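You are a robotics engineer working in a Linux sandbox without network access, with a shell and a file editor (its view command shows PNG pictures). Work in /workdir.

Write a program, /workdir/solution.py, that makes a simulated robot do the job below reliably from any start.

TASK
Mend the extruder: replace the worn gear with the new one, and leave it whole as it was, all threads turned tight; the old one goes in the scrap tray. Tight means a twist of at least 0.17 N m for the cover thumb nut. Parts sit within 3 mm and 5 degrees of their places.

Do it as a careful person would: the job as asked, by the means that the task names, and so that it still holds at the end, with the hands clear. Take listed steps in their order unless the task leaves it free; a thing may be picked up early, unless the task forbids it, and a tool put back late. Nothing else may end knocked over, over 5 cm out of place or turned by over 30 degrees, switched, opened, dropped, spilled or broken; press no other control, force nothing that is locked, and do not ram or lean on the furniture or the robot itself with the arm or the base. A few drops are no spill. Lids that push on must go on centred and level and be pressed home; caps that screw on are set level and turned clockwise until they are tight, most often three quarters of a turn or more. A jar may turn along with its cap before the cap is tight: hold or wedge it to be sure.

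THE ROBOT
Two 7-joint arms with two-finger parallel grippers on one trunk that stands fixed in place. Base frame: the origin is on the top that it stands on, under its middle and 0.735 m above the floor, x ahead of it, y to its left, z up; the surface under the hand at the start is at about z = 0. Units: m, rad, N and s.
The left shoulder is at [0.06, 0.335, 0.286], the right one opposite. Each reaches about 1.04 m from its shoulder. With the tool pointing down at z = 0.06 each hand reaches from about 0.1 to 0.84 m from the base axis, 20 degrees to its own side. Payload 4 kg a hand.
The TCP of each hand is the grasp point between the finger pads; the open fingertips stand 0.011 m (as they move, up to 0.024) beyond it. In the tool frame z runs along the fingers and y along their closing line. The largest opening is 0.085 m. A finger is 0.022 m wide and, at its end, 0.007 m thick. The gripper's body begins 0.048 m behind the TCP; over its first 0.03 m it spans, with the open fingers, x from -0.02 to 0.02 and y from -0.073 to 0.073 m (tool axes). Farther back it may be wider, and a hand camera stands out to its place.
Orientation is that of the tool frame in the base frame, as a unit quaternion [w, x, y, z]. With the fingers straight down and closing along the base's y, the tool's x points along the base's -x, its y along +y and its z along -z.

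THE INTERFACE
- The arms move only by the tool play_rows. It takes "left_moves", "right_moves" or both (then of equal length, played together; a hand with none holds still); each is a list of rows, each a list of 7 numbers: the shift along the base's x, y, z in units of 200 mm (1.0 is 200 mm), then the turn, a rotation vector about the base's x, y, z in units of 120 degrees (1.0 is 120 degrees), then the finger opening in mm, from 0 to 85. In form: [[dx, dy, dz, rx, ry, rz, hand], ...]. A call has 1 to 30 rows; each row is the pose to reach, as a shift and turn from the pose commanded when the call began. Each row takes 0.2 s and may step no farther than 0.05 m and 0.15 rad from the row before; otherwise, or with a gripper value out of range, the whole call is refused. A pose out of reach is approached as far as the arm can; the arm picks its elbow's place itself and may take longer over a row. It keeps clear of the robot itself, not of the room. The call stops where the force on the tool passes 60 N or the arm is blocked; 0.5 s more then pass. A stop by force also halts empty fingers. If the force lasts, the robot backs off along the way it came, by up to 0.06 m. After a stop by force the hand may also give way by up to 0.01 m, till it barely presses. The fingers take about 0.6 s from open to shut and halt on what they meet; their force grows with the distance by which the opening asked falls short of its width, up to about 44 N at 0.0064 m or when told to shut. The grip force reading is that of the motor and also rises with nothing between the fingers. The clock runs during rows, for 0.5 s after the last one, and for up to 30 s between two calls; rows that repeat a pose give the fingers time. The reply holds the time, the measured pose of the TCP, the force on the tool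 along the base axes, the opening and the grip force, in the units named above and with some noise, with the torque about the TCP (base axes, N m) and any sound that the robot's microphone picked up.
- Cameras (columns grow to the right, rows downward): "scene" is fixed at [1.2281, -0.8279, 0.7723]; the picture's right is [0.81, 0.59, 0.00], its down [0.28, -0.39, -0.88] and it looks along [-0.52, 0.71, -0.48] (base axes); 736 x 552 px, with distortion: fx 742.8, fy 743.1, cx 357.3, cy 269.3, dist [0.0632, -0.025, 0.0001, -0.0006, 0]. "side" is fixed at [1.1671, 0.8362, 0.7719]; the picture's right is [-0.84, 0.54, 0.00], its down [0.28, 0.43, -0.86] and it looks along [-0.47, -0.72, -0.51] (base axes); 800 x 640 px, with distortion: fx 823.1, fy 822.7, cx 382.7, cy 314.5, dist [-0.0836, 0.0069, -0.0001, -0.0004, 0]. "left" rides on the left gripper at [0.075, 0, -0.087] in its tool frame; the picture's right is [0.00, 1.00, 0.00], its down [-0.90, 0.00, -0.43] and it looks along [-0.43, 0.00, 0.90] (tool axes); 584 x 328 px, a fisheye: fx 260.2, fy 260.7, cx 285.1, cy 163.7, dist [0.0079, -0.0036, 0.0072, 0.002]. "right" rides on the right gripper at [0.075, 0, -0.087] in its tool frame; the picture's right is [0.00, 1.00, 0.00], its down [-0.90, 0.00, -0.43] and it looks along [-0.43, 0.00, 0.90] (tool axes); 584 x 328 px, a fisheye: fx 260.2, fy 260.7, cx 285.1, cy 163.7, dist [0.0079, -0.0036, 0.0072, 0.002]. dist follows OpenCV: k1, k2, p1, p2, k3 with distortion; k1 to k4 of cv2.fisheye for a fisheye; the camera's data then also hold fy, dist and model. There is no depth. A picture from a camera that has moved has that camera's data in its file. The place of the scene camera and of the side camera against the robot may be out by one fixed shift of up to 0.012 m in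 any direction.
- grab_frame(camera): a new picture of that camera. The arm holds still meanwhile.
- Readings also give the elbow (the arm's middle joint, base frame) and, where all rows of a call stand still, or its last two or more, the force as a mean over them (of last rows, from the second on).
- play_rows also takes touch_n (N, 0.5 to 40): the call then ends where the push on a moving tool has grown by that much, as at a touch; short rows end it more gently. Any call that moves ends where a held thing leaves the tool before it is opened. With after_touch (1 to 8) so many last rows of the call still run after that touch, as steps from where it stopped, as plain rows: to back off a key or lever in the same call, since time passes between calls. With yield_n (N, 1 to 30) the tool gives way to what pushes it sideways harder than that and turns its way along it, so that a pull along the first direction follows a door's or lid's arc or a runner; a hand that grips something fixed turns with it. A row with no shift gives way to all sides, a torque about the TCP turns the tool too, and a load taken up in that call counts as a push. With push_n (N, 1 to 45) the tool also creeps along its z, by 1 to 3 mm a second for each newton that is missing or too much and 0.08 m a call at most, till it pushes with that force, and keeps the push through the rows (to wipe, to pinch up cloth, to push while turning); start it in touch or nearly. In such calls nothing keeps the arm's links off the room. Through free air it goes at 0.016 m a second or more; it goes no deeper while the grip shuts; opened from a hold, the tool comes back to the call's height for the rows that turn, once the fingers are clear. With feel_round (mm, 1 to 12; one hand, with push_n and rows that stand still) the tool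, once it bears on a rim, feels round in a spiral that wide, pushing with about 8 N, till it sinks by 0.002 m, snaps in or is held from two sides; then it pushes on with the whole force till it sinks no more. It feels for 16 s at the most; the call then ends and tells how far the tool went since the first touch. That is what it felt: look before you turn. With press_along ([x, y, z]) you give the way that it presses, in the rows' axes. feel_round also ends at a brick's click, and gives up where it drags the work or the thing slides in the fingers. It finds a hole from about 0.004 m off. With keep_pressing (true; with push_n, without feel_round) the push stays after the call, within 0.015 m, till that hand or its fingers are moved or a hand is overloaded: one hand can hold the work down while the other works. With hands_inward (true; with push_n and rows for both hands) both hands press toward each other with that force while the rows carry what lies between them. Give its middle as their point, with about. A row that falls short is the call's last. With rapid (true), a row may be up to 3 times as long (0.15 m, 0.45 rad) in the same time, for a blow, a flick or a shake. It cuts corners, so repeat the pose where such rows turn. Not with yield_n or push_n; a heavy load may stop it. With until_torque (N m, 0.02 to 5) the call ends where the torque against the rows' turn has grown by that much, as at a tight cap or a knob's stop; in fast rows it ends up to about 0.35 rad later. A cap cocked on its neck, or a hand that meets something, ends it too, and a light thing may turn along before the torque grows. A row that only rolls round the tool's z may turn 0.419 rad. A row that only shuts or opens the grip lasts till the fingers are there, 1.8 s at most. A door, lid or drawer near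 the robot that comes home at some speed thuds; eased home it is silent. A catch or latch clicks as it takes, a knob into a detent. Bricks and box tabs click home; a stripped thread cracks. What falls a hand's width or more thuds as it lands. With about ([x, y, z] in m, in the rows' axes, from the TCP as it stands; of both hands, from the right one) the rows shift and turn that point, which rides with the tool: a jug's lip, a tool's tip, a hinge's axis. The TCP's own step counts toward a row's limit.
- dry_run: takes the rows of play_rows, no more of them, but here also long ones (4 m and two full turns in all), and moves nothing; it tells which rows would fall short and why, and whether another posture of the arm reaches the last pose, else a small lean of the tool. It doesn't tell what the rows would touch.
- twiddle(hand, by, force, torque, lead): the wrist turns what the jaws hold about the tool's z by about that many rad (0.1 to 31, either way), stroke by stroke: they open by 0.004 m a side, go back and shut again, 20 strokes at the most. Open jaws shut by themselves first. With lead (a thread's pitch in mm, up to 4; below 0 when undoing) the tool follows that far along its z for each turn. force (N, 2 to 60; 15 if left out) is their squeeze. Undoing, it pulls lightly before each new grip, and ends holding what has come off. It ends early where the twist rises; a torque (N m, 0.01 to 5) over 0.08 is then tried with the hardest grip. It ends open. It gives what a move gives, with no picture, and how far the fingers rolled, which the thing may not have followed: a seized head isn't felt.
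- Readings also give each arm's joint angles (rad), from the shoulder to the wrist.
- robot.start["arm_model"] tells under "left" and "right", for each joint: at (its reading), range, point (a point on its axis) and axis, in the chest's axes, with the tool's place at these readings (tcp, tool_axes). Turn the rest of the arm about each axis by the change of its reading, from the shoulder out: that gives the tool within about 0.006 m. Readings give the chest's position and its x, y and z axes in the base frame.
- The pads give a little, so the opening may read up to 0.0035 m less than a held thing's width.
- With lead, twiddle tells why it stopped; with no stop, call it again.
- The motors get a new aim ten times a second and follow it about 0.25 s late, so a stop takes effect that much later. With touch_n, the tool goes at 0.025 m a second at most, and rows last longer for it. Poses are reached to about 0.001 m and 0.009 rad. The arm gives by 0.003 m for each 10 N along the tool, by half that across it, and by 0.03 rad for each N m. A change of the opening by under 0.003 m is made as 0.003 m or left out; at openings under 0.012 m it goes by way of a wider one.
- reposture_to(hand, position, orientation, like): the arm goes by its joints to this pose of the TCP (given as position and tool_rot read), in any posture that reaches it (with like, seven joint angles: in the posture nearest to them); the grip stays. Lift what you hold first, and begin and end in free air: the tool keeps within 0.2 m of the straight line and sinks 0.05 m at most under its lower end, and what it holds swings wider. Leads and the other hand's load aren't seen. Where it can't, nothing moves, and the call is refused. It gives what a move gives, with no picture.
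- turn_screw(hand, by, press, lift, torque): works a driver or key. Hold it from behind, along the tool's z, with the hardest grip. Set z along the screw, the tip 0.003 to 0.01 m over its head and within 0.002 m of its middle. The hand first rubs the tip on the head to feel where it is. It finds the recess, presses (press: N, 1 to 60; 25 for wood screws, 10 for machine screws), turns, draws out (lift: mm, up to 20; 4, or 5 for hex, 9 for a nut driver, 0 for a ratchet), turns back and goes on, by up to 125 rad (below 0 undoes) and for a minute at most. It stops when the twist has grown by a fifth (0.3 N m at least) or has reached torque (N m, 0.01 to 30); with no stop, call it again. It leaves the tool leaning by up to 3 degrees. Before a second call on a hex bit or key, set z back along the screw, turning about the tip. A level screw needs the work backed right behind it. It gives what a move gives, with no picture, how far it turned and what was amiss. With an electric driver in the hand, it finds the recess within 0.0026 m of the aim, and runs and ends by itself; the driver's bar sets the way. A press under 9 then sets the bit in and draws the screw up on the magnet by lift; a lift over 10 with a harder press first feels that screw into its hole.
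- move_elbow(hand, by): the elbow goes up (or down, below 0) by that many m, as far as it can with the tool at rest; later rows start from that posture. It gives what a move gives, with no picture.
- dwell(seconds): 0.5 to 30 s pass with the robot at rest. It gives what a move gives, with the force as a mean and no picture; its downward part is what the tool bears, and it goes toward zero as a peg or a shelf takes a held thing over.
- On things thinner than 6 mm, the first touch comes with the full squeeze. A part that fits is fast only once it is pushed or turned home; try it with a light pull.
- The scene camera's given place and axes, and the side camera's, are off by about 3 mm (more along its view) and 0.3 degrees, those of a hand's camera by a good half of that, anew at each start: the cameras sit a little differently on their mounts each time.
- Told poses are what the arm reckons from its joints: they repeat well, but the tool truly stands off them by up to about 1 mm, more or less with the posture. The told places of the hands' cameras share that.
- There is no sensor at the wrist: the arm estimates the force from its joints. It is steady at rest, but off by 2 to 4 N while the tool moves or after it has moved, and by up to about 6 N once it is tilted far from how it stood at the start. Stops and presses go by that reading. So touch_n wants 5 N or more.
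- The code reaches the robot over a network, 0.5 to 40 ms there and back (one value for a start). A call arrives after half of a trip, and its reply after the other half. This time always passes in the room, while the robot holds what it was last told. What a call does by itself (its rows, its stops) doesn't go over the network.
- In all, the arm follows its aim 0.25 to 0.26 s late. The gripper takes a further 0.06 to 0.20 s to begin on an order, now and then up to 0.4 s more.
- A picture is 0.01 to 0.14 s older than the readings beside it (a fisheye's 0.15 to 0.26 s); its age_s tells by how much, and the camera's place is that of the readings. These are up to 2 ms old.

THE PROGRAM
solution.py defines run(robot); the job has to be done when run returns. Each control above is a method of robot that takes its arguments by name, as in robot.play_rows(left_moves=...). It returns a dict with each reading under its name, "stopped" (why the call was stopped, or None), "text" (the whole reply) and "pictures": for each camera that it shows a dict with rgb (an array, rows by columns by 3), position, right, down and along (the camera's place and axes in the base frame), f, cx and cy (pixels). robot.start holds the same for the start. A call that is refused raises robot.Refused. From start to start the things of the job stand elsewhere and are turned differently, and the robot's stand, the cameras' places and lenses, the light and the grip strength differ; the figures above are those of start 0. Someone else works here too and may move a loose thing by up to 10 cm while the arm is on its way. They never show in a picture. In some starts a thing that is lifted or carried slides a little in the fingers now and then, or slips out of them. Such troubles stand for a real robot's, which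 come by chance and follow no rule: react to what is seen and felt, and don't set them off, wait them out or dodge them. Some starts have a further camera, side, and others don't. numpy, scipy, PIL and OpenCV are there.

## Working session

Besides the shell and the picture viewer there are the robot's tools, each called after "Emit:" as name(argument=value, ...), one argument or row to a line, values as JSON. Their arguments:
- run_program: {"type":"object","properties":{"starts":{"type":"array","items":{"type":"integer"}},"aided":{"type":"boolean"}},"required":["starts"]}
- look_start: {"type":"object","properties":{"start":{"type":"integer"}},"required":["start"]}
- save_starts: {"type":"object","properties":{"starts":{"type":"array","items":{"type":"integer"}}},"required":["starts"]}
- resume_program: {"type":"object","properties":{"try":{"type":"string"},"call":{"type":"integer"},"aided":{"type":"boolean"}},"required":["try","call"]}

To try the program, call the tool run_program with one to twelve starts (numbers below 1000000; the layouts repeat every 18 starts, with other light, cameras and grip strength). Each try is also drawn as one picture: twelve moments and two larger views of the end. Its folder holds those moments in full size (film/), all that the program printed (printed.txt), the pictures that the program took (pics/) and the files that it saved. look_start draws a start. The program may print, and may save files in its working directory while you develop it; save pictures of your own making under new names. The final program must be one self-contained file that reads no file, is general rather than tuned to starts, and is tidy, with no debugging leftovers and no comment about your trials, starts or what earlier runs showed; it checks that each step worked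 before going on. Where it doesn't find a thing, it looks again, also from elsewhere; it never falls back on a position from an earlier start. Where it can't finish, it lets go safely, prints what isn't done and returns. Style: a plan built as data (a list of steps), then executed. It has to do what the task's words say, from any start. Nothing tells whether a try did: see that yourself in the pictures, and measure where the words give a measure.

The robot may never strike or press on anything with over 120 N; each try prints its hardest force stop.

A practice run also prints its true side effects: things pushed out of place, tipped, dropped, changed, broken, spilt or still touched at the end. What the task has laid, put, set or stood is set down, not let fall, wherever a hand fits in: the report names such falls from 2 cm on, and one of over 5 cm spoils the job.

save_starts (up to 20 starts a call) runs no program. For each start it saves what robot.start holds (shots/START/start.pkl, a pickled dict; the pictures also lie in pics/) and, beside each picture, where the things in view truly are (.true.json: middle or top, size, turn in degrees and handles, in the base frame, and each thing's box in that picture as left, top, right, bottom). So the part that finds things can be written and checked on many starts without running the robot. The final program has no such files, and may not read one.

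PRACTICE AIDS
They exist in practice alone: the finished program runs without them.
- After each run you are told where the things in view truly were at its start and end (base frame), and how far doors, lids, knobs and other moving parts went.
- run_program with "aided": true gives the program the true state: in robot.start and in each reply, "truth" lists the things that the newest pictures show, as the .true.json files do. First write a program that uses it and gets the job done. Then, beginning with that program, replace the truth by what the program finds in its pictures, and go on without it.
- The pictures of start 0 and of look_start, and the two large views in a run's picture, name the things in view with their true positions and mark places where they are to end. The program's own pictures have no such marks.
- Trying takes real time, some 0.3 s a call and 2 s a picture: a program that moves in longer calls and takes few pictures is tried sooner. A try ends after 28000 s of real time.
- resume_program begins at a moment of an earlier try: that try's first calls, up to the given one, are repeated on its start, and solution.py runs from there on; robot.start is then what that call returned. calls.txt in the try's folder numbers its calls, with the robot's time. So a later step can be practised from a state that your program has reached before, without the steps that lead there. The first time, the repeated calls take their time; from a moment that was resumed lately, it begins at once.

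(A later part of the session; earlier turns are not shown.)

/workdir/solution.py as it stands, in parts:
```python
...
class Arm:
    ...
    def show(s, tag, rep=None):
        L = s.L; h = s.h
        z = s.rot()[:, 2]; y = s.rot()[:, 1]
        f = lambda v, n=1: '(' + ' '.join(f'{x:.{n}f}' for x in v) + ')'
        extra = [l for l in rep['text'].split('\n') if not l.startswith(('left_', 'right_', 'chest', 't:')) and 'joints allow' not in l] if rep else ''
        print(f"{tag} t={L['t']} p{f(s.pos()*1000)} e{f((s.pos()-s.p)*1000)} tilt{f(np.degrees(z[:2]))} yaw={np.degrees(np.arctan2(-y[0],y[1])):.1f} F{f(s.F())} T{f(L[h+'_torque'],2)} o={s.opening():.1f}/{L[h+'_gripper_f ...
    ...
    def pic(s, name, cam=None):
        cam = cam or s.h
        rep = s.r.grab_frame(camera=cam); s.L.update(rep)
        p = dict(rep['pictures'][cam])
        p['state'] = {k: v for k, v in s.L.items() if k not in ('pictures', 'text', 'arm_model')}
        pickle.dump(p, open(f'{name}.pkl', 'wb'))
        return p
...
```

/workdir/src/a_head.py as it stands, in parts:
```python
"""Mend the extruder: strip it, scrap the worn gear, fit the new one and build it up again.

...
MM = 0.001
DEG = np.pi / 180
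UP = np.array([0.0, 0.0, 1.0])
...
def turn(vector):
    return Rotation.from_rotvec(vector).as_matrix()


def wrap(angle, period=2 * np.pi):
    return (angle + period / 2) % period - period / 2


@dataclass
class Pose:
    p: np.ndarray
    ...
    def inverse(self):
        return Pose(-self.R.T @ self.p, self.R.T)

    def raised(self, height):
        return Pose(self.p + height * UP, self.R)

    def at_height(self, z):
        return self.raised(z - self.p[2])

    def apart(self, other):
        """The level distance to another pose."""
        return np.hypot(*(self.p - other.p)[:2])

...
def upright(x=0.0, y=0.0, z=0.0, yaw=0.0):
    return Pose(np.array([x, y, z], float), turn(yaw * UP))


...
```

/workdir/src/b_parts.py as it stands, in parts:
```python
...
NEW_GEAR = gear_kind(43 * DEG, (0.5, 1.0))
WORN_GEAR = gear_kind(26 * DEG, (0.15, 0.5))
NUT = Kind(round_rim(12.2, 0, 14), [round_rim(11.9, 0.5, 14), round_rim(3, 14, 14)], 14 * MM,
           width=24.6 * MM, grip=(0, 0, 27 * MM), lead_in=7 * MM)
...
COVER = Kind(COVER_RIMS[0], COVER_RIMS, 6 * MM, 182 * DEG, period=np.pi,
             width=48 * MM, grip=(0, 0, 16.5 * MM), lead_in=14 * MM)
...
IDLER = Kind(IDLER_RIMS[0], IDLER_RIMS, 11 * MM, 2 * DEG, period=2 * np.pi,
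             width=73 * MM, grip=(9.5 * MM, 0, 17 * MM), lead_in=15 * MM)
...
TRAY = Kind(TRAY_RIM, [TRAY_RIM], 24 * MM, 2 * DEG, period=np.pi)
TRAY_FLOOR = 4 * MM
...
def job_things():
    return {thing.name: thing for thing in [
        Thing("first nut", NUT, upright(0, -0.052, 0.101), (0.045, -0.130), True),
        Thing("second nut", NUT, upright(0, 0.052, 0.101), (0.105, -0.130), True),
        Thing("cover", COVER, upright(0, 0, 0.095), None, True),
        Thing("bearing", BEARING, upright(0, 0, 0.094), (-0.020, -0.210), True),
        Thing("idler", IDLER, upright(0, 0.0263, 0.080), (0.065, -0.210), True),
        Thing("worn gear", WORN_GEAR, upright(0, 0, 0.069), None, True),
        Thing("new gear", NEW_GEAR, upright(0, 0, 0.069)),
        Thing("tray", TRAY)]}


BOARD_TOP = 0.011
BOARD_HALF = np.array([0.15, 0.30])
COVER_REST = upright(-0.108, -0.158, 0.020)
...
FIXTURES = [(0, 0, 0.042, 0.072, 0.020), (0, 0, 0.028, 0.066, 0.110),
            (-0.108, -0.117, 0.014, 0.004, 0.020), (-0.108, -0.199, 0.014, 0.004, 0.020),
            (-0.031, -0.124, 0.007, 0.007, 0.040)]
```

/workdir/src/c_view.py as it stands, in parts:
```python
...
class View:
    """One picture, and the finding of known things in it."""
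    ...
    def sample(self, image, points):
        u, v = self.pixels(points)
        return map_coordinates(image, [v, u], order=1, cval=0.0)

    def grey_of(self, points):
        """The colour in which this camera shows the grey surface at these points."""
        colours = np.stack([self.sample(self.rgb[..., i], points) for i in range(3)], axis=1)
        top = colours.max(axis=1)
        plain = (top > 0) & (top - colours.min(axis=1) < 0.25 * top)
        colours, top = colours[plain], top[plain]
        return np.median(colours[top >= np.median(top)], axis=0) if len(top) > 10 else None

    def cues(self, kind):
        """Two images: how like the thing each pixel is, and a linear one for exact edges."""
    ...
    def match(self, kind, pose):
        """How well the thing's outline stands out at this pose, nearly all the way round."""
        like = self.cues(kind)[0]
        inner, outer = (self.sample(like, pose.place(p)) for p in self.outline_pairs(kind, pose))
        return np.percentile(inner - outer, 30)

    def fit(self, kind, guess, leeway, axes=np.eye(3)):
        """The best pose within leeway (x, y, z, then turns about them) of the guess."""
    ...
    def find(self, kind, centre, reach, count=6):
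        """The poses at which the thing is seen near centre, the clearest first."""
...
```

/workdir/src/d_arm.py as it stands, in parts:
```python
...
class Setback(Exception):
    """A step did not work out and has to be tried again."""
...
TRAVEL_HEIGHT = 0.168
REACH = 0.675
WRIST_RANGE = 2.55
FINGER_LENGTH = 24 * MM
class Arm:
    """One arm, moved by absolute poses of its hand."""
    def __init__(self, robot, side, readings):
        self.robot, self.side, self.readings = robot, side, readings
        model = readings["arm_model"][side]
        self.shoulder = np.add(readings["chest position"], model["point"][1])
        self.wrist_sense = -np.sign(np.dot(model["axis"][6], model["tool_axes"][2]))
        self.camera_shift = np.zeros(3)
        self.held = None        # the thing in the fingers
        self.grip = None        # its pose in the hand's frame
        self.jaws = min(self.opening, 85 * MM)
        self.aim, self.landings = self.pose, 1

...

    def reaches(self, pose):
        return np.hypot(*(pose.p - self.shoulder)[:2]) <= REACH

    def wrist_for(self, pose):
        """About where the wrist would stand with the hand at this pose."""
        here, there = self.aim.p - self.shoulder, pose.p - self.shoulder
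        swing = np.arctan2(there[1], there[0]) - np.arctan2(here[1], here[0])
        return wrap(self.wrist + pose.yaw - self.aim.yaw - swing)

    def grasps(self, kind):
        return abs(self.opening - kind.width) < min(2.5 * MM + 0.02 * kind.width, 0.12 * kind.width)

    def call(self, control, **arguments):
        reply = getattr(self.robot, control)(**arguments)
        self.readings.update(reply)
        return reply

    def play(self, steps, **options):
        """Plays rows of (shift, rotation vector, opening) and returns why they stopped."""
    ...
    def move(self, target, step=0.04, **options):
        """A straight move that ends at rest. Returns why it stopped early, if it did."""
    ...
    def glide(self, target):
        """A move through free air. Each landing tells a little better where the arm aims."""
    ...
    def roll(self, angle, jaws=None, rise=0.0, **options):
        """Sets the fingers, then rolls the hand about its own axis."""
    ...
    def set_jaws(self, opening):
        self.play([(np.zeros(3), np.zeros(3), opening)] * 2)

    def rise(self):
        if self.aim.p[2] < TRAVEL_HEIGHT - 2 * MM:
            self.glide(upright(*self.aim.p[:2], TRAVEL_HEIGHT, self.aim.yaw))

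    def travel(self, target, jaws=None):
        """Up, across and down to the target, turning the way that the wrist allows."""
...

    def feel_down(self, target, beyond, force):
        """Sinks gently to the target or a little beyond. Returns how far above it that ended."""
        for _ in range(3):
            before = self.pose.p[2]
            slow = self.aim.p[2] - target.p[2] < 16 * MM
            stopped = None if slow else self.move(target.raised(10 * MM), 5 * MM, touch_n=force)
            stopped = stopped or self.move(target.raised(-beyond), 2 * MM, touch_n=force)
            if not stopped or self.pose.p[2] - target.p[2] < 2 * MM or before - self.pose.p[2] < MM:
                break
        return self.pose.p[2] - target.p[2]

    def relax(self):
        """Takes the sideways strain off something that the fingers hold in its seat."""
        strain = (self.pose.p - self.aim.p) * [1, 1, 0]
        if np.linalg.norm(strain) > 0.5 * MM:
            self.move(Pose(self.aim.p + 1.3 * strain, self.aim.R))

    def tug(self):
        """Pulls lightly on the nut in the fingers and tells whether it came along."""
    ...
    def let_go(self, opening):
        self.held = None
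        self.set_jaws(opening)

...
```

```bash
cd /workdir; python3 - <<'E'
s=open('src/d_arm.py').read()
i=s.index('    def feel_down'); j=s.index('    def relax')
s=s[:i]+'''    def feel_down(self, target, beyond, force, gently_from=10 * MM):
        """Sinks to the target or a little beyond, by touch. Returns how far above it that ended."""
        for _ in range(3):
            before, stopped = self.pose.p[2], None
            if before - target.p[2] > gently_from + 5 * MM:
                stopped = self.move(target.raised(gently_from), 5 * MM, touch_n=force)
            stopped = stopped or self.move(target.raised(-beyond), 2 * MM, touch_n=force)
            if not stopped or self.pose.p[2] - target.p[2] < 2 * MM or before - self.pose.p[2] < MM:
                break
        return self.pose.p[2] - target.p[2]

    def feel_round(self, force):
        """Lets the held part feel for the shaft or pins that it bears on."""
        self.play([(np.zeros(3), np.zeros(3), self.jaws)] * 3, push_n=force, feel_round=4)

'''+s[j:]
s=s.replace('''< min(2.5 * MM + 0.02 * kind.width, 0.12 * kind.width)''','''< 1.5 * MM + 0.01 * kind.width''')
s=s.replace('''        self.held = None        # the thing''','''        self.easy_yaw = 0.0     # the turn of the hand in which it works by choice
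        self.held = None        # the thing''')
open('src/d_arm.py','w').write(s)
E
cat > src/e_job.py <<'E'

# ---------------------------------------------------------------- the job

HOVER = 45 * MM
STROKE = 2 * WRIST_RANGE
TIGHT = 0.22


def box_distance(points, half):
    """The distance of level points from a centred box, below 0 inside it."""
    outside = np.abs(points[..., :2]) - half
    return np.linalg.norm(np.maximum(outside, 0), axis=-1) + np.minimum(outside.max(axis=-1), 0)


class Job:
    def __init__(self, robot):
        self.start_pictures = robot.start["pictures"]
        readings = dict(robot.start)
        self.right, self.left = Arm(robot, "right", readings), Arm(robot, "left", readings)
        self.arms = {"right": self.right, "left": self.left}
        self.things = job_things()
        self.frame = None       # the extruder's pose
        self.white = {}         # how each camera shows the grey board

    # -- the room on the board

    def floor_under(self, pose):
        """The height at which a thing would stand here."""
        on_board = box_distance(self.frame.inverse().place(pose.p), BOARD_HALF) < 0
        return BOARD_TOP * on_board + TRAY_FLOOR * self.in_tray(pose, 0)

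    def in_tray(self, pose, margin):
        tray = self.things["tray"].pose
        half = TRAY.outline.points.max(axis=0)
        return tray is not None and box_distance(tray.inverse().place(pose.p), half) < -margin

    def clearance(self, points, thing):
        """The least level distance from these points to whatever else is as high as they are."""
        blocks = [(self.frame @ upright(x, y), (half_x, half_y), 0, top)
                  for x, y, half_x, half_y, top in FIXTURES]
        for other in self.things.values():
            if other is not thing and other.pose is not None:
                low, high = (f(other.kind.outline.points, axis=0) for f in (np.min, np.max))
                corner = 0 if other.kind.period else high[0]
                blocks.append((other.pose @ upright(*(low + high) / 2), (high - low) / 2 - corner,
                               corner, other.pose.p[2] + other.kind.height))
        distances = [np.where(points[..., 2] < top + 4 * MM,
                              box_distance(pose.inverse().place(points), half) - corner, 1.0)
                     for pose, half, corner, top in blocks]
        return np.min(distances, axis=(0, -1))

    def room_round(self, thing, poses, height=0.0):
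        outline = thing.kind.outline.points[::2]
        outline = np.c_[outline, np.full(len(outline), height)]
        return self.clearance(np.array([pose.place(outline) for pose in poses]), thing)

    def free_place(self, thing, arms):
        """A clear place to set the thing down that these arms reach, near its parking place."""
        if thing.kind is COVER:
            for shift in (0, -15 * MM):
                rest = self.frame @ upright(0, shift) @ COVER_REST
                if self.room_round(thing, [rest], COVER.height)[0] > 8 * MM:
                    return rest
        wish = self.frame @ upright(*(thing.parking or (-0.03, 0.14)), BOARD_TOP)
        limit = BOARD_HALF - np.abs(thing.kind.outline.points).max(axis=0) - 10 * MM
        places = [wish] + [self.frame @ upright(x, y, BOARD_TOP)
                           for x in np.arange(-limit[0], limit[0], 0.01)
                           for y in np.arange(-limit[1], limit[1], 0.01)]
        places = [place for place in places if all(arm.reaches(place, 10 * MM) for arm in arms)]
        costs = ([place.apart(wish) for place in places]
                 - 30 * np.minimum(self.room_round(thing, places), 28 * MM))
        return places[np.argmin(costs)]

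    def hand_poses(self, arm, kind, pose, grip):
        """The poses of the hand that put the part at this pose, the easiest first."""
        period = 2 * np.pi / kind.teeth if kind.teeth else kind.period or 15 * DEG
        hands = [pose @ upright(yaw=yaw) @ grip.inverse()
                 for yaw in np.arange(0, 2 * np.pi - 1e-6, period)]
        return sorted(hands, key=lambda hand: abs(wrap(hand.yaw - arm.easy_yaw))
                      + 10 * max(abs(arm.wrist_for(hand)) - 2.4, 0))

    def roomy_hand_pose(self, arm, thing, pose, grip):
        """The easiest of those poses that keeps the gripper clear of other things."""
        hands = [hand for i, hand in enumerate(self.hand_poses(arm, thing.kind, pose, grip))
                 if i == 0 or abs(arm.wrist_for(hand)) < 2.4]
        shape = arm.shape(thing.kind.opening)
        room = self.clearance(np.array([hand.place(shape) for hand in hands]), thing)
        return hands[np.argmax(np.minimum(room, 12 * MM))]

    # -- looking

    def view_of(self, camera, picture):
        if self.frame is not None and camera not in self.white:
            grid = np.mgrid[-1:1:15j, -1:1:30j].reshape(2, -1).T * (BOARD_HALF - 10 * MM)
            grey = View(picture).grey_of(self.frame.place(np.c_[grid, [BOARD_TOP] * len(grid)]))
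            if grey is not None:
                self.white[camera] = grey
        arm = self.arms.get(camera)
        return View(picture, self.white.get(camera, np.median(picture["rgb"])),
                    arm.pose.R @ arm.camera_shift if arm else 0.0)

    def look(self, camera):
        picture = self.right.call("grab_frame", camera=camera)["pictures"][camera]
        return self.view_of(camera, picture)

    def look_down_on(self, arm, place, yaw, height):
        """A picture from a hand that is as nearly over the place as it reaches."""
        hand = upright(*place.p[:2], height, yaw) @ upright(20 * MM)
        out = (hand.p - arm.shoulder) * [1, 1, 0]
        hand.p -= out * max(1 - (REACH - 15 * MM) / np.linalg.norm(out), 0)
        hand = hand @ upright(yaw=np.clip(arm.wrist_for(hand), -2.2, 2.2) - arm.wrist_for(hand))
        self.clear_way_for(arm)
        arm.travel(hand)
        return self.look(arm.side)

    def spot(self, view, thing, centre, reach):
        """The thing's pose if the view shows it near centre, apart from the other things."""
        for pose in view.find(thing.kind, centre, reach):
            if thing.kind is WORN_GEAR and self.in_tray(pose, 0):
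                return pose
            if self.clearance(pose.p[None] + 4 * MM * UP, thing) > 4 * MM:
                return pose
        return None

    def spot_near(self, view, thing, reach=0.02):
        return self.spot(view, thing, thing.pose, (reach, reach))

    def search(self, thing):
        """Looks for a loose thing from one viewpoint after another."""
        def views():
            if thing.kind in (NEW_GEAR, TRAY):
                yield from (self.look(camera) for camera in self.start_pictures
                            if camera not in self.arms)
            near = [] if thing.pose is None else [thing.pose]
            for place in near + [self.frame @ upright(0, y) for y in (-0.15, 0.15)]:
                arm = self.arm_for(place)
                for yaw in (90 * DEG, -90 * DEG, 0):
                    yield self.look_down_on(arm, place, arm.easy_yaw + yaw, 0.22)

        for view in views():
            pose = self.spot(view, thing, self.frame.raised(BOARD_TOP), BOARD_HALF + 0.03)
            if pose is not None:
                thing.pose = pose.at_height(self.floor_under(pose))
                return
        raise Setback(f"the {thing.name} is nowhere to be seen")

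    # -- handling

    def arm_for(self, pose):
        return self.right if self.right.reaches(pose) else self.left

    def stand_by(self, arm):
        place = upright(0.43, 1.1 * arm.shoulder[1], 0.3, arm.aim.yaw)
        if arm.aim.apart(place) > 0.02:
            wrist = arm.wrist_for(place)
            arm.travel(place @ upright(yaw=np.clip(wrist, -1.8, 1.8) - wrist))

    def clear_way_for(self, arm):
        self.stand_by(self.left if arm is self.right else self.right)

    def usual_grip(self, kind):
        return upright(*kind.grip, -90 * DEG).inverse()

    def hover_over(self, arm, thing):
        """Follows a loose thing till it lies at rest under the hand; returns the pose to grasp it."""
        for _ in range(10):
            if not arm.reaches(thing.pose):
                raise Setback(f"the {thing.name} has moved out of the {arm.side} hand's reach")
            self.clear_way_for(arm)
            grip = self.usual_grip(thing.kind)
            hand = self.roomy_hand_pose(arm, thing, upright(*thing.pose.p, thing.pose.yaw), grip)
            arm.travel(hand.raised(HOVER), thing.kind.opening)
            view = self.look(arm.side)
            seen = self.spot_near(view, thing) or self.spot_near(view, thing, 0.11)
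            if seen is None:
                self.search(thing)
                continue
            if thing.kind is COVER:
                seen = view.fit(COVER, seen, [6 * MM, 6 * MM, 11 * MM, 7 * DEG, 0, 2 * DEG], seen.R)
            moved, thing.pose = seen.apart(thing.pose), seen
            if thing.kind is not COVER:
                thing.pose = seen.at_height(self.floor_under(seen))
            if moved < 3 * MM:
                level = upright(*thing.pose.p, thing.pose.yaw)
                if not thing.kind.period:
                    return upright(*(level @ grip.inverse()).p, hand.yaw)
                return min(self.hand_poses(arm, thing.kind, level, grip),
                           key=lambda option: abs(wrap(option.yaw - hand.yaw)))
        raise Setback(f"the {thing.name} does not keep still")

    def take_loose(self, arm, thing):
        hand = self.hover_over(arm, thing)
        tips = FINGER_LENGTH if thing.kind.width < 0.06 else 15.5 * MM
        hand = hand.at_height(max(hand.p[2], self.floor_under(hand) + tips + 0.5 * MM))
        if arm.aim.apart(hand) > 1.5 * MM or abs(wrap(hand.yaw - arm.aim.yaw)) > DEG:
            arm.glide(hand.raised(HOVER))
        if arm.feel_down(hand, 0, 7, gently_from=0) > 3 * MM:
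            raise Setback(f"the fingers came down on something beside the {thing.name}")
        arm.set_jaws(0)
        if not arm.grasps(thing.kind):
            raise Setback(f"the fingers did not get hold of the {thing.name}")
        arm.held, arm.grip = thing, arm.pose.inverse() @ thing.pose
        if thing.kind is not WORN_GEAR:
            arm.grip = self.grip_seen(arm, self.look(arm.side), 0)
        arm.rise()

    def take_seated(self, thing):
        arm, kind = self.right, thing.kind
        self.clear_way_for(arm)
        hand = self.hand_poses(arm, kind, self.frame @ thing.seat, self.usual_grip(kind))[0]
        arm.travel(hand.raised(30 * MM), kind.opening)
        if kind is NUT:
            self.unscrew(thing, hand)
        else:
            arm.feel_down(hand, 0, 8, gently_from=0)
            self.close_on_seated(thing)
            arm.relax()
        arm.held, arm.grip = thing, self.usual_grip(kind)
        for _ in range(3):
            if not arm.move(arm.aim.at_height(hand.p[2] + kind.lead_in + 5 * MM), 4 * MM, touch_n=20):
                break
            arm.relax()
        else:
            arm.held = None
            raise Setback(f"the {thing.name} sticks in its seat")
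        thing.seated = False
        arm.rise()

    def close_on_seated(self, thing):
        self.right.set_jaws(0)
        if not self.right.grasps(thing.kind):
            thing.seated = False
            raise Setback(f"the {thing.name} is not in its seat")

    def unscrew(self, nut, hand):
        arm = self.right
        arm.roll(-WRIST_RANGE - arm.wrist)
        arm.feel_down(upright(*hand.p, arm.aim.yaw), 0, 8, gently_from=0)
        for _ in range(14):
            self.close_on_seated(nut)
            arm.roll(STROKE)
            nut.strokes += 1
            if arm.tug():
                return
            arm.roll(-STROKE, NUT.opening - 5 * MM, rise=0.8 * MM * (nut.strokes < 8))
        raise Setback(f"the {nut.name} does not come undone")

    def take(self, arm, thing):
        """Gets the thing into this hand, by way of the other hand and the board if need be."""
        if arm.held is thing:
            return
        other = self.left if arm is self.right else self.right
        if other.held is thing or (arm is self.left if thing.seated else not arm.reaches(thing.pose)):
            if not (other.held is thing or thing.seated or other.reaches(thing.pose)):
                raise Setback(f"neither hand reaches the {thing.name}")
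            self.take(other, thing)
            self.set_down(other, self.free_place(thing, [arm, other]))
        if thing.seated:
            self.take_seated(thing)
        else:
            self.take_loose(arm, thing)

    def grip_seen(self, arm, view, depth):
        """The held part's pose in the hand, no farther than depth above or below the last."""
        kind, hand = arm.held.kind, arm.pose
        turns = [0, 5 * DEG, 6 * DEG] if kind.period else [0, 0, 0]
        return hand.inverse() @ view.fit(kind, hand @ arm.grip, [8 * MM, 4 * MM, depth] + turns, hand.R)

    def check_grip(self, arm):
        """Measures the part in the fingers anew, with its depth too if it has slid."""
        view = self.look(arm.side)
        grip = self.grip_seen(arm, view, 0)
        if abs(grip.p[0] - arm.grip.p[0]) > 0.8 * MM:
            grip = self.grip_seen(arm, view, 8 * MM)
        arm.grip = grip

    def set_down(self, arm, place):
        thing = arm.held
        hand = self.roomy_hand_pose(arm, thing, place, arm.grip)
        hand = upright(*hand.p, hand.yaw)
        arm.travel(hand.raised(40 * MM))
        if arm.feel_down(hand, 12 * MM, 6) > 12 * MM:
            raise Setback(f"something is in the way of the {thing.name}")
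        thing.pose = (arm.pose @ arm.grip).at_height(place.p[2])
        arm.let_go(thing.kind.opening)
        arm.glide(hand.raised(HOVER))
        seen = self.spot_near(self.look(arm.side), thing)
        if seen is None:
            self.search(thing)
        else:
            thing.pose = seen

    # -- the steps of the plan

    def find_extruder(self):
        arm = self.right

        def views():
            yield from (self.view_of(*item) for item in self.start_pictures.items())
            self.stand_by(arm)
            yield self.look("scene")
            for y in (-0.25, -0.05, 0.1):
                yield self.look_down_on(arm, upright(0.53, y), -45 * DEG, 0.3)

        self.clear_way_for(arm)
        height = self.things["cover"].seat.p[2]
        for view in views():
            for rough in view.find(COVER, upright(0.55, 0, height), (0.25, 0.4), 3)[:1]:
                hands = [upright(*rough.p[:2], TRAVEL_HEIGHT, rough.yaw + side * 90 * DEG)
                         for side in (-1, 1)]
                arm.travel(min(hands, key=lambda hand: abs(arm.wrist_for(hand))), 85 * MM)
                arm.easy_yaw, self.left.easy_yaw = arm.aim.yaw, arm.aim.yaw + np.pi
                for cover in self.look("right").find(COVER, rough, (0.03, 0.03), 1):
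                    return self.measure_extruder(cover)
        raise Setback("the extruder is nowhere to be seen")

    def measure_extruder(self, cover):
        """Views from several turns of the wrist give both its pose and the camera's true place."""
        arm = self.right
        arm.camera_shift = np.zeros(3)
        arm.glide(upright(*cover.p[:2], 0.152, arm.easy_yaw))
        middle, views, hands, covers = arm.wrist, [], [], []
        for quarter in (2, 1, -2, -1, 0):
            if abs(middle + quarter * np.pi / 2) < WRIST_RANGE:
                arm.roll(middle + quarter * np.pi / 2 - arm.wrist)
                arm.glide(arm.aim)
                views.append(self.look("right"))
                hands.append(arm.pose)
                covers.append(views[-1].fit(COVER, cover, [8 * MM, 8 * MM, 8 * MM, 0, 0, 3 * DEG]))
                if views[-1].match(COVER, covers[-1]) < 0.3:
                    raise Setback("the extruder's cover is not seen clearly")
        system = np.concatenate([np.c_[np.eye(2), -hand.R[:2, :2]] for hand in hands])
        seen = np.array([pose.p for pose in covers])
        shift = np.linalg.lstsq(system, seen[:, :2].ravel(), rcond=None)[0][2:]
        arm.camera_shift = np.r_[shift, cover.p[2] - seen[:, 2].mean()]
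        centre = covers[-1].p + hands[-1].R @ arm.camera_shift
        frames = [upright(*centre[:2], 0, covers[-1].yaw + yaw) for yaw in (0, np.pi)]
        handle = self.things["idler"].seat.place(np.array([[0.039, 0, IDLER.height]]))
        self.frame = max(frames, key=lambda frame: sum(
            view.sample(view.cues(IDLER)[0], frame.place(handle))[0] for view in views))
        for thing in self.things.values():
            if thing.seated:
                thing.pose = self.frame @ thing.seat
        for camera, picture in self.start_pictures.items():
            self.view_of(camera, picture)

    def remove(self, thing):
        if thing.seated or self.right.held is thing:
            self.take(self.right, thing)
            self.set_down(self.right, self.free_place(thing, [self.right]))
        else:
            self.search(thing)

    def scrap(self, gear):
        tray = self.things["tray"]
        arm = self.arm_for(tray.pose)
        self.take(arm, gear)
        for _ in range(6):
            view = self.look_down_on(arm, tray.pose, arm.easy_yaw, 0.19)
            seen = self.spot_near(view, tray, 0.11)
            if seen is None:
                tray.pose = None
                self.search(tray)
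                raise Setback("the tray is no longer where it was")
            moved, tray.pose = seen.apart(tray.pose), seen
            if moved < 3 * MM:
                break
        if not arm.reaches(tray.pose, -10 * MM):
            raise Setback(f"the tray is out of the {arm.side} hand's reach")
        self.set_down(arm, tray.pose.raised(TRAY_FLOOR))
        tray.pose = self.spot_near(self.look_down_on(arm, tray.pose, arm.aim.yaw, 0.17), tray, 0.11) \
            or tray.pose
        if not self.in_tray(gear.pose, 15 * MM):
            raise Setback("the worn gear is not in the tray")

    def line_up(self, thing, wrist=None):
        """Holds the part just over its seat, by what the camera shows of it in the fingers."""
        arm, seat = self.right, self.frame @ thing.seat
        hand = self.hand_poses(arm, thing.kind, seat, arm.grip)[0]
        if wrist is not None:
            hand = Pose(hand.p, turn((wrist - arm.wrist_for(hand)) * UP) @ hand.R)
        arm.travel(upright(*hand.p, hand.yaw).raised(thing.kind.lead_in + 12 * MM))
        self.check_grip(arm)
        if thing.kind.period or thing.kind.teeth:
            hand = self.hand_poses(arm, thing.kind, seat, arm.grip)[0]
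        else:
            hand = Pose(seat.p - arm.aim.R @ arm.grip.p, arm.aim.R)
        arm.glide(hand.raised(thing.kind.lead_in + 4 * MM))
        return hand

    def back_off(self, thing, hand):
        """Lifts a part that would not go in, and grips it afresh on the board."""
        self.right.move(self.right.aim.at_height(hand.p[2] + thing.kind.lead_in + 8 * MM), 4 * MM)
        self.set_down(self.right, self.free_place(thing, [self.right]))
        raise Setback(f"the {thing.name} did not go into its seat")

    def install(self, thing):
        arm, kind = self.right, thing.kind
        self.take(arm, thing)
        hand = self.line_up(thing)
        if arm.feel_down(hand, 5 * MM, 8, gently_from=kind.lead_in) > 2.5 * MM:
            arm.feel_round(10)
            if arm.pose.p[2] - hand.p[2] > 2.5 * MM:
                self.back_off(thing, hand)
        thing.seated, thing.pose = True, self.frame @ thing.seat
        arm.let_go(kind.opening)
        arm.move(arm.aim.raised(35 * MM), 10 * MM)
        if kind.hue is not None:
            view = self.look("right")
            seen = view.fit(kind, thing.pose, [2 * MM, 2 * MM, 0, 0, 0, 2 * DEG * bool(kind.period)])
            if view.match(kind, seen) < 0.4:
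                raise Setback(f"the {thing.name} is not seen in its seat")

    def start_thread(self, nut):
        arm = self.right
        self.take(arm, nut)
        hand = self.line_up(nut, WRIST_RANGE - 0.2)
        arm.feel_down(hand.raised(5.5 * MM), 5 * MM, 6)
        for attempt in range(2):
            if attempt:
                arm.feel_down(hand.raised(5.5 * MM), 5 * MM, 6)
                arm.feel_round(8)
            arm.move(arm.aim.at_height(arm.pose.p[2] - 2 * MM), MM)
            arm.move(arm.aim @ Pose(arm.grip.p, np.eye(3)) @ upright(yaw=-60 * DEG)
                     @ Pose(-arm.grip.p, np.eye(3)))
            arm.move(arm.aim.at_height(arm.pose.p[2]))
            if not arm.tug():
                nut.seated, nut.pose = True, self.frame @ nut.seat
                return arm.let_go(NUT.opening - 3 * MM)
            hand = Pose(nut.seat.p * 0 + (self.frame @ nut.seat).p - arm.aim.R @ arm.grip.p, arm.aim.R)
        self.back_off(nut, hand)

    def tighten(self, nut):
        arm, opening = self.right, NUT.opening - 5 * MM
        if not nut.seated:
            self.start_thread(nut)
        hand = upright(*nut.pose.place(np.array(NUT.grip)), arm.aim.yaw).raised(MM)
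        arm.travel(hand.raised(20 * MM) if arm.aim.apart(hand) > 8 * MM else hand, NUT.opening)
        arm.glide(hand)
        turned, was_stopped = 0.0, False
        while turned < nut.strokes * STROKE - 1:
            arm.roll(WRIST_RANGE - arm.wrist, opening)
            self.close_on_seated(nut)
            start = arm.wrist
            stopped = arm.roll(-STROKE, until_torque=0.25)
            turned += max(start - arm.wrist, 0.3)
            if stopped and was_stopped and start - arm.wrist < 1.0:
                break
            was_stopped = stopped
        arm.roll(1.0 - arm.wrist, opening)
        for _ in range(6):
            reply = arm.call("twiddle", hand="right", by=3.0, force=20, torque=TIGHT, lead=1.0)
            arm.aim, arm.landings, arm.jaws = arm.pose, 1, NUT.opening
            if "torque asked" in (reply["stopped"] or "") and abs(reply["fingers rolled"]) < 0.4:
                return arm.rise()
            arm.glide(upright(*hand.p, arm.aim.yaw))
        raise Setback(f"the {nut.name} does not come tight")

    def inspect(self):
        """The cover lies flat in its place only if everything under it is home."""
        cover = self.things["cover"].pose
        view = self.look_down_on(self.right, cover, self.right.easy_yaw, TRAVEL_HEIGHT)
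        seen = view.fit(COVER, cover, [5 * MM, 5 * MM, 8 * MM, 0, 0, 4 * DEG])
        if view.match(COVER, seen) < 0.3 or np.linalg.norm(seen.p - cover.p) > 2.5 * MM:
            raise Setback("the cover does not lie in its place")

    # -- between the steps

    def recover(self):
        """Frees the hands of whatever they have not got hold of, and lifts them."""
        for arm in self.arms.values():
            if arm.held is None and arm.jaws == 0:
                arm.set_jaws(min(max(arm.opening + 12 * MM, 30 * MM), 85 * MM))
            arm.rise()

    def withdraw(self):
        for arm in self.arms.values():
            if arm.held is not None:
                self.set_down(arm, self.free_place(arm.held, [arm]))
        for arm in self.arms.values():
            self.stand_by(arm)


PLAN = [
    (Job.find_extruder, None),
    (Job.search, "new gear"),
    (Job.search, "tray"),
    (Job.remove, "first nut"),
    (Job.remove, "second nut"),
    (Job.remove, "cover"),
    (Job.remove, "bearing"),
    (Job.remove, "idler"),
    (Job.scrap, "worn gear"),
    (Job.install, "new gear"),
    (Job.install, "idler"),
    (Job.install, "bearing"),
    (Job.install, "cover"),
    (Job.start_thread, "first nut"),
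    (Job.tighten, "first nut"),
    (Job.start_thread, "second nut"),
    (Job.tighten, "second nut"),
    (Job.inspect, None),
]
TRIES = 5


def describe(step):
    action, name = step
    return f"{action.__name__.replace('_', ' ')} {name or ''}".strip()


def carry_out(job, step, troubles):
    action, name = step
    for attempt in range(TRIES):
        try:
            if attempt:
                job.recover()
            action(job, *[job.things[name]] if name else [])
            return True
        except troubles as trouble:
            print(f"{describe(step)}: {trouble}")
    return False


def run(robot):
    job = Job(robot)
    troubles = (Setback, robot.Refused)
    left_to_do = list(PLAN)
    while left_to_do and carry_out(job, left_to_do[0], troubles):
        left_to_do.pop(0)
    carry_out(job, (Job.recover, None), troubles)
    carry_out(job, (Job.withdraw, None), troubles)
    print("Not done: " + ", ".join(map(describe, left_to_do)) if left_to_do else
          "The extruder is whole again with its new gear, and the worn gear is in the tray.")
E
python3 - <<'E'
s=open('/workdir/src/d_arm.py').read()
s=s.replace('''    def reaches(self, pose):
        return np.hypot(*(pose.p - self.shoulder)[:2]) <= REACH
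''','''    def reaches(self, pose, margin=0.0):
        return np.hypot(*(pose.p - self.shoulder)[:2]) <= REACH - margin
''')
open('/workdir/src/d_arm.py','w').write(s)
s=open('/workdir/src/b_parts.py').read()
s=s.replace("@dataclass\nclass Kind","@dataclass(eq=False)\nclass Kind").replace("@dataclass\nclass Thing","@dataclass(eq=False)\nclass Thing")
open('/workdir/src/b_parts.py','w').write(s)
E
cat > src/z_dev.py <<'E'


# ================= development tail (logging only) =================
import pickle, traceback, time as _time
_log = open("log.txt", "w"); _count = [0, 0]
def _f(v, n=1): return "(" + " ".join(f"{x:.{n}f}" for x in v) + ")"
def _p(P): return "None" if P is None else f"{_f(P.p*1000)} yaw{P.yaw/DEG:.1f} tilt{P.tilt/DEG:.1f}"
def LOG(*a): print(*a, file=_log, flush=True)
_call = Arm.call
def _logged(self, control, **kw):
    rep = _call(self, control, **kw); _count[0] += 1; r = self.readings
    a = self if control != "grab_frame" else None
    if a is None:
        _count[1] += 1; cam = kw["camera"]; pic = dict(rep["pictures"][cam])
        pic["state"] = {k: v for k, v in r.items() if k not in ("pictures", "text", "arm_model")}
        j = _job[0]; arm = j.arms.get(cam)
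        pic["white"] = j.white.get(cam); pic["shift"] = arm.camera_shift if arm else None
        pic["held"] = (arm.held.name, arm.grip.p, arm.grip.R) if arm and arm.held else None
        pickle.dump(pic, open(f"p{_count[1]:03d}.pkl", "wb"))
        LOG(f"  #{_count[0]} t={r['t']} PIC p{_count[1]:03d} {cam}")
        if arm and arm.held and "truth" in r:
            for t in r["truth"]:
                c = np.array([*t["centre"][:2], t["foot_top_z"][0]]) if "foot_top_z" in t else None
                if c is not None and arm.held.name.split()[-1] in t["name"] and np.linalg.norm(c - arm.pose.p) < .05 and ("thumb" in t["name"]) == (arm.held.kind is NUT):
                    LOG("      truth in hand", t["name"], _f(arm.pose.inverse().place(c) * 1000), "tilt", t["tilt"])
        return rep
    extra = [l for l in rep["text"].split("\n") if not l.startswith(("left_", "right_", "chest", "t:")) and "joints allow" not in l and l.strip()]
    extra = [l.replace("the force on the tool changed by as much as was asked; the commanded pose now lies on the row's line, as far along as the tool got", "TOUCH") for l in extra]
    s = a.side; opts = {k: v for k, v in kw.items() if not k.endswith("_moves")}
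    LOG(f"  #{_count[0]} t={r['t']} {s[0]} {traceback.extract_stack()[-3].name}<{traceback.extract_stack()[-4].name} {opts or ''} {_p(a.pose)} F{_f(r[s+'_force'],0)} Tz{r[s+'_torque'][2]:.2f} o={a.opening*1000:.1f}/{r[s+'_gripper_force']:.0f} w={a.wrist:.2f} ez={r[s+'_elbow'][2]:.2f}", extra or "")
    return rep
Arm.call = _logged
_job = [None]; _init = Job.__init__
def _init2(self, robot): _init(self, robot); _job[0] = self
Job.__init__ = _init2
def _wrap(cls, name, show):
    inner = getattr(cls, name)
    def outer(self, *a, **k):
        out = inner(self, *a, **k); LOG("    =", name, show(self, out, *a)); return out
    outer.__name__ = name; setattr(cls, name, outer)
_wrap(Job, "spot", lambda j, o, v, t, *a: f"{t.name} {_p(o)}" + ("" if o is None else f" m{v.match(t.kind, o):.2f}"))
_wrap(Job, "grip_seen", lambda j, o, arm, v, d: f"{arm.held.name} depth{d*1000:.0f} {_p(o)} was {_p(arm.grip)}")
_wrap(Job, "measure_extruder", lambda j, o, c: f"{_p(j.frame)} shift {_f(j.right.camera_shift*1000, 2)} white {j.white}")
_wrap(Arm, "feel_down", lambda a, o, *r: f"short {o*1000:.1f}")
_wrap(Arm, "tug", lambda a, o: o)
_carry = carry_out
def carry_out(job, step, troubles):
    LOG("STEP", describe(step), "call", _count[0])
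    pickle.dump(dict(frame=job.frame and (job.frame.p, job.frame.R), white=job.white, step=describe(step),
                     arms={s: (a.camera_shift, a.easy_yaw, a.jaws) for s, a in job.arms.items()},
                     things={n: (t.seated, t.pose and (t.pose.p, t.pose.R), t.strokes) for n, t in job.things.items()}), open(f"state{_count[0]:03d}.pk", "wb"))
    return _carry(job, step, troubles)
_print = print
def print(*a, **k):
    _print(*a, **k)
    if "file" not in k: _print("!!", *a, file=_log, flush=True)
E
cat > build.sh <<'E'
#!/bin/bash
cd /workdir; cat src/a_head.py src/b_parts.py src/c_view.py src/d_arm.py src/e_job.py > solution.py
[ "$1" = dev ] && cat src/z_dev.py >> solution.py
python3 -m py_compile solution.py && wc -l solution.py
E
chmod +x build.sh; ./build.sh dev
```

```text
1107 solution.py
```

```bash
cd /workdir && ls && wc -l src/* && cat build.sh && cat src/a_head.py src/b_parts.py
```

```text
__pycache__
build.sh
dev
pics
runs
shots
solution.py
src
start0
v
  106 src/a_head.py
   80 src/b_parts.py
  154 src/c_view.py
  177 src/d_arm.py
  534 src/e_job.py
   56 src/z_dev.py
 1107 total
#!/bin/bash
cd /workdir; cat src/a_head.py src/b_parts.py src/c_view.py src/d_arm.py src/e_job.py > solution.py
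[ "$1" = dev ] && cat src/z_dev.py >> solution.py
python3 -m py_compile solution.py && wc -l solution.py
"""Mend the extruder: strip it, scrap the worn gear, fit the new one and build it up again.

Every frame used here has z up. A part's frame lies in the middle of its underside. A hand's
frame lies at its TCP, with y along the closing line and the camera on its -x side. The
extruder's frame lies on the table under the gear shaft, with y along the cover and x along
the idler's handle.
"""
from dataclasses import dataclass

import cv2
import numpy as np
from scipy.ndimage import map_coordinates
from scipy.optimize import differential_evolution
from scipy.spatial.transform import Rotation

MM = 0.001
DEG = np.pi / 180
UP = np.array([0.0, 0.0, 1.0])


# ---------------------------------------------------------------- geometry

def turn(vector):
    return Rotation.from_rotvec(vector).as_matrix()


def wrap(angle, period=2 * np.pi):
    return (angle + period / 2) % period - period / 2


@dataclass
class Pose:
    p: np.ndarray
    R: np.ndarray

    def __matmul__(self, other):
        return Pose(self.place(other.p), self.R @ other.R)

    def place(self, points):
        return points @ self.R.T + self.p

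    def inverse(self):
        return Pose(-self.R.T @ self.p, self.R.T)

    def raised(self, height):
        return Pose(self.p + height * UP, self.R)

    def at_height(self, z):
        return self.raised(z - self.p[2])

    def apart(self, other):
        """The level distance to another pose."""
        return np.hypot(*(self.p - other.p)[:2])

    @property
    def yaw(self):
        return np.arctan2(self.R[1, 0] - self.R[0, 1], self.R[0, 0] + self.R[1, 1])

    @property
    def tilt(self):
        return np.arccos(np.clip(self.R[2, 2], -1, 1))


def upright(x=0.0, y=0.0, z=0.0, yaw=0.0):
    return Pose(np.array([x, y, z], float), turn(yaw * UP))


@dataclass
class Rim:
    """An upright wall of a part, as points with normals that lead out of the material."""
    points: np.ndarray
    normals: np.ndarray
    low: float
    high: float


def round_rim(radius, low, high, at=(0, 0), hole=False):
    """A circle, given in mm."""
    count = 4 * int(np.clip(radius, 6, 12))
    angles = (np.arange(count) + 0.5) * 2 * np.pi / count
    normals = np.c_[np.cos(angles), np.sin(angles)]
    return Rim((at + radius * normals) * MM, -normals if hole else normals, low * MM, high * MM)


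def straight_rim(sides, low, high):
    """Sides (x0, y0, x1, y1) that have the material on their left, given in mm."""
    points, normals = [], []
    for side in np.array(sides, float):
        along = side[2:] - side[:2]
        length = np.hypot(*along)
        count = int(np.ceil(length / 3))
        points += [side[:2] + along * (i + 0.5) / count for i in range(count)]
        normals += [[along[1] / length, -along[0] / length]] * count
    return Rim(np.array(points) * MM, np.array(normals), low * MM, high * MM)


def box_rim(half_x, half_y, corner, low, high):
    """A rectangle with round corners, given in mm."""
    x, y = half_x - corner, half_y - corner
    sides = straight_rim([(half_x, -y, half_x, y), (x, half_y, -x, half_y),
                          (-half_x, y, -half_x, -y), (-x, -half_y, x, -half_y)], low, high)
    arcs = round_rim(corner, low, high)
    corners = arcs.points + np.sign(arcs.normals) * [x * MM, y * MM]
    return Rim(np.r_[sides.points, corners], np.r_[sides.normals, arcs.normals],
               sides.low, sides.high)


# ---------------------------------------------------------------- the things of the job

@dataclass(eq=False)
class Kind:
    """What a thing looks like and how it is held."""
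    outline: Rim
    details: list               # the rims by which its pose is measured
    height: float
    hue: float = None           # None for dark things
    saturation: tuple = (0.3, 1.0)
    period: float = 0.0         # the turn after which it looks the same, 0 if round
    teeth: int = 0
    width: float = 0.0          # across the grip, which is along its x
    grip: tuple = (0, 0, 0)     # the TCP in the part's frame
    lead_in: float = 0.0        # how far it slides down its shaft, pins or studs

    @property
    def opening(self):
        return min(self.width + 14 * MM, 85 * MM)


def gear_kind(hue, saturation):
    hub = [round_rim(7.7, 25, 25), round_rim(4.46, 25, 25, hole=True)]
    return Kind(round_rim(19, 0, 8), hub, 25 * MM, hue, saturation, teeth=20,
                width=16 * MM, grip=(0, 0, 34.5 * MM), lead_in=37 * MM)


NEW_GEAR = gear_kind(43 * DEG, (0.5, 1.0))
WORN_GEAR = gear_kind(26 * DEG, (0.15, 0.5))
NUT = Kind(round_rim(12.2, 0, 14), [round_rim(11.9, 0.5, 14), round_rim(3, 14, 14)], 14 * MM,
           width=24.6 * MM, grip=(0, 0, 27 * MM), lead_in=7 * MM)
BEARING = Kind(round_rim(13, 0, 9), [round_rim(12.5, 9, 9), round_rim(6.2, 9, 9, hole=True)],
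               9 * MM, width=28 * MM, grip=(0, 0, 25.5 * MM), lead_in=13 * MM)
COVER_RIMS = [box_rim(24, 62, 11, 0, 6), round_rim(14.4, 0, 6, hole=True),
              round_rim(7.9, 0, 6, (0, -30.9), hole=True), round_rim(7.9, 0, 6, (0, 30.9), hole=True)]
COVER = Kind(COVER_RIMS[0], COVER_RIMS, 6 * MM, 182 * DEG, period=np.pi,
             width=48 * MM, grip=(0, 0, 16.5 * MM), lead_in=14 * MM)
IDLER_RIMS = [straight_rim([(-27, -6, -6, -6), (6, -6, 26, -6), (27, -4, 46, -4), (46, -3, 46, 3),
                            (46, 4, 27, 4), (26, 6, -27, 6), (-27, 5, -27, -5)], 0, 11),
              round_rim(3, 11, 11, (-21, 0), hole=True), round_rim(3, 11, 11, (21, 0), hole=True)]
IDLER = Kind(IDLER_RIMS[0], IDLER_RIMS, 11 * MM, 2 * DEG, period=2 * np.pi,
             width=73 * MM, grip=(9.5 * MM, 0, 17 * MM), lead_in=15 * MM)
TRAY_RIM = box_rim(50, 42.5, 6, 0, 24)
TRAY = Kind(TRAY_RIM, [TRAY_RIM], 24 * MM, 2 * DEG, period=np.pi)
TRAY_FLOOR = 4 * MM


@dataclass(eq=False)
class Thing:
    """A thing of the job. Its seat and its parking place are in the extruder's frame."""
    name: str
    kind: Kind
    seat: Pose = None
    parking: tuple = None
    seated: bool = False
    pose: Pose = None           # where it was last seen or left, in the base frame
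    strokes: int = 0            # of a nut: how many it took to undo it


def job_things():
    return {thing.name: thing for thing in [
        Thing("first nut", NUT, upright(0, -0.052, 0.101), (0.045, -0.130), True),
        Thing("second nut", NUT, upright(0, 0.052, 0.101), (0.105, -0.130), True),
        Thing("cover", COVER, upright(0, 0, 0.095), None, True),
        Thing("bearing", BEARING, upright(0, 0, 0.094), (-0.020, -0.210), True),
        Thing("idler", IDLER, upright(0, 0.0263, 0.080), (0.065, -0.210), True),
        Thing("worn gear", WORN_GEAR, upright(0, 0, 0.069), None, True),
        Thing("new gear", NEW_GEAR, upright(0, 0, 0.069)),
        Thing("tray", TRAY)]}


BOARD_TOP = 0.011
BOARD_HALF = np.array([0.15, 0.30])
COVER_REST = upright(-0.108, -0.158, 0.020)
# What is fixed to the board, as x, y, half length in x, half length in y and height of the top.
FIXTURES = [(0, 0, 0.042, 0.072, 0.020), (0, 0, 0.028, 0.066, 0.110),
            (-0.108, -0.117, 0.014, 0.004, 0.020), (-0.108, -0.199, 0.014, 0.004, 0.020),
            (-0.031, -0.124, 0.007, 0.007, 0.040)]
```

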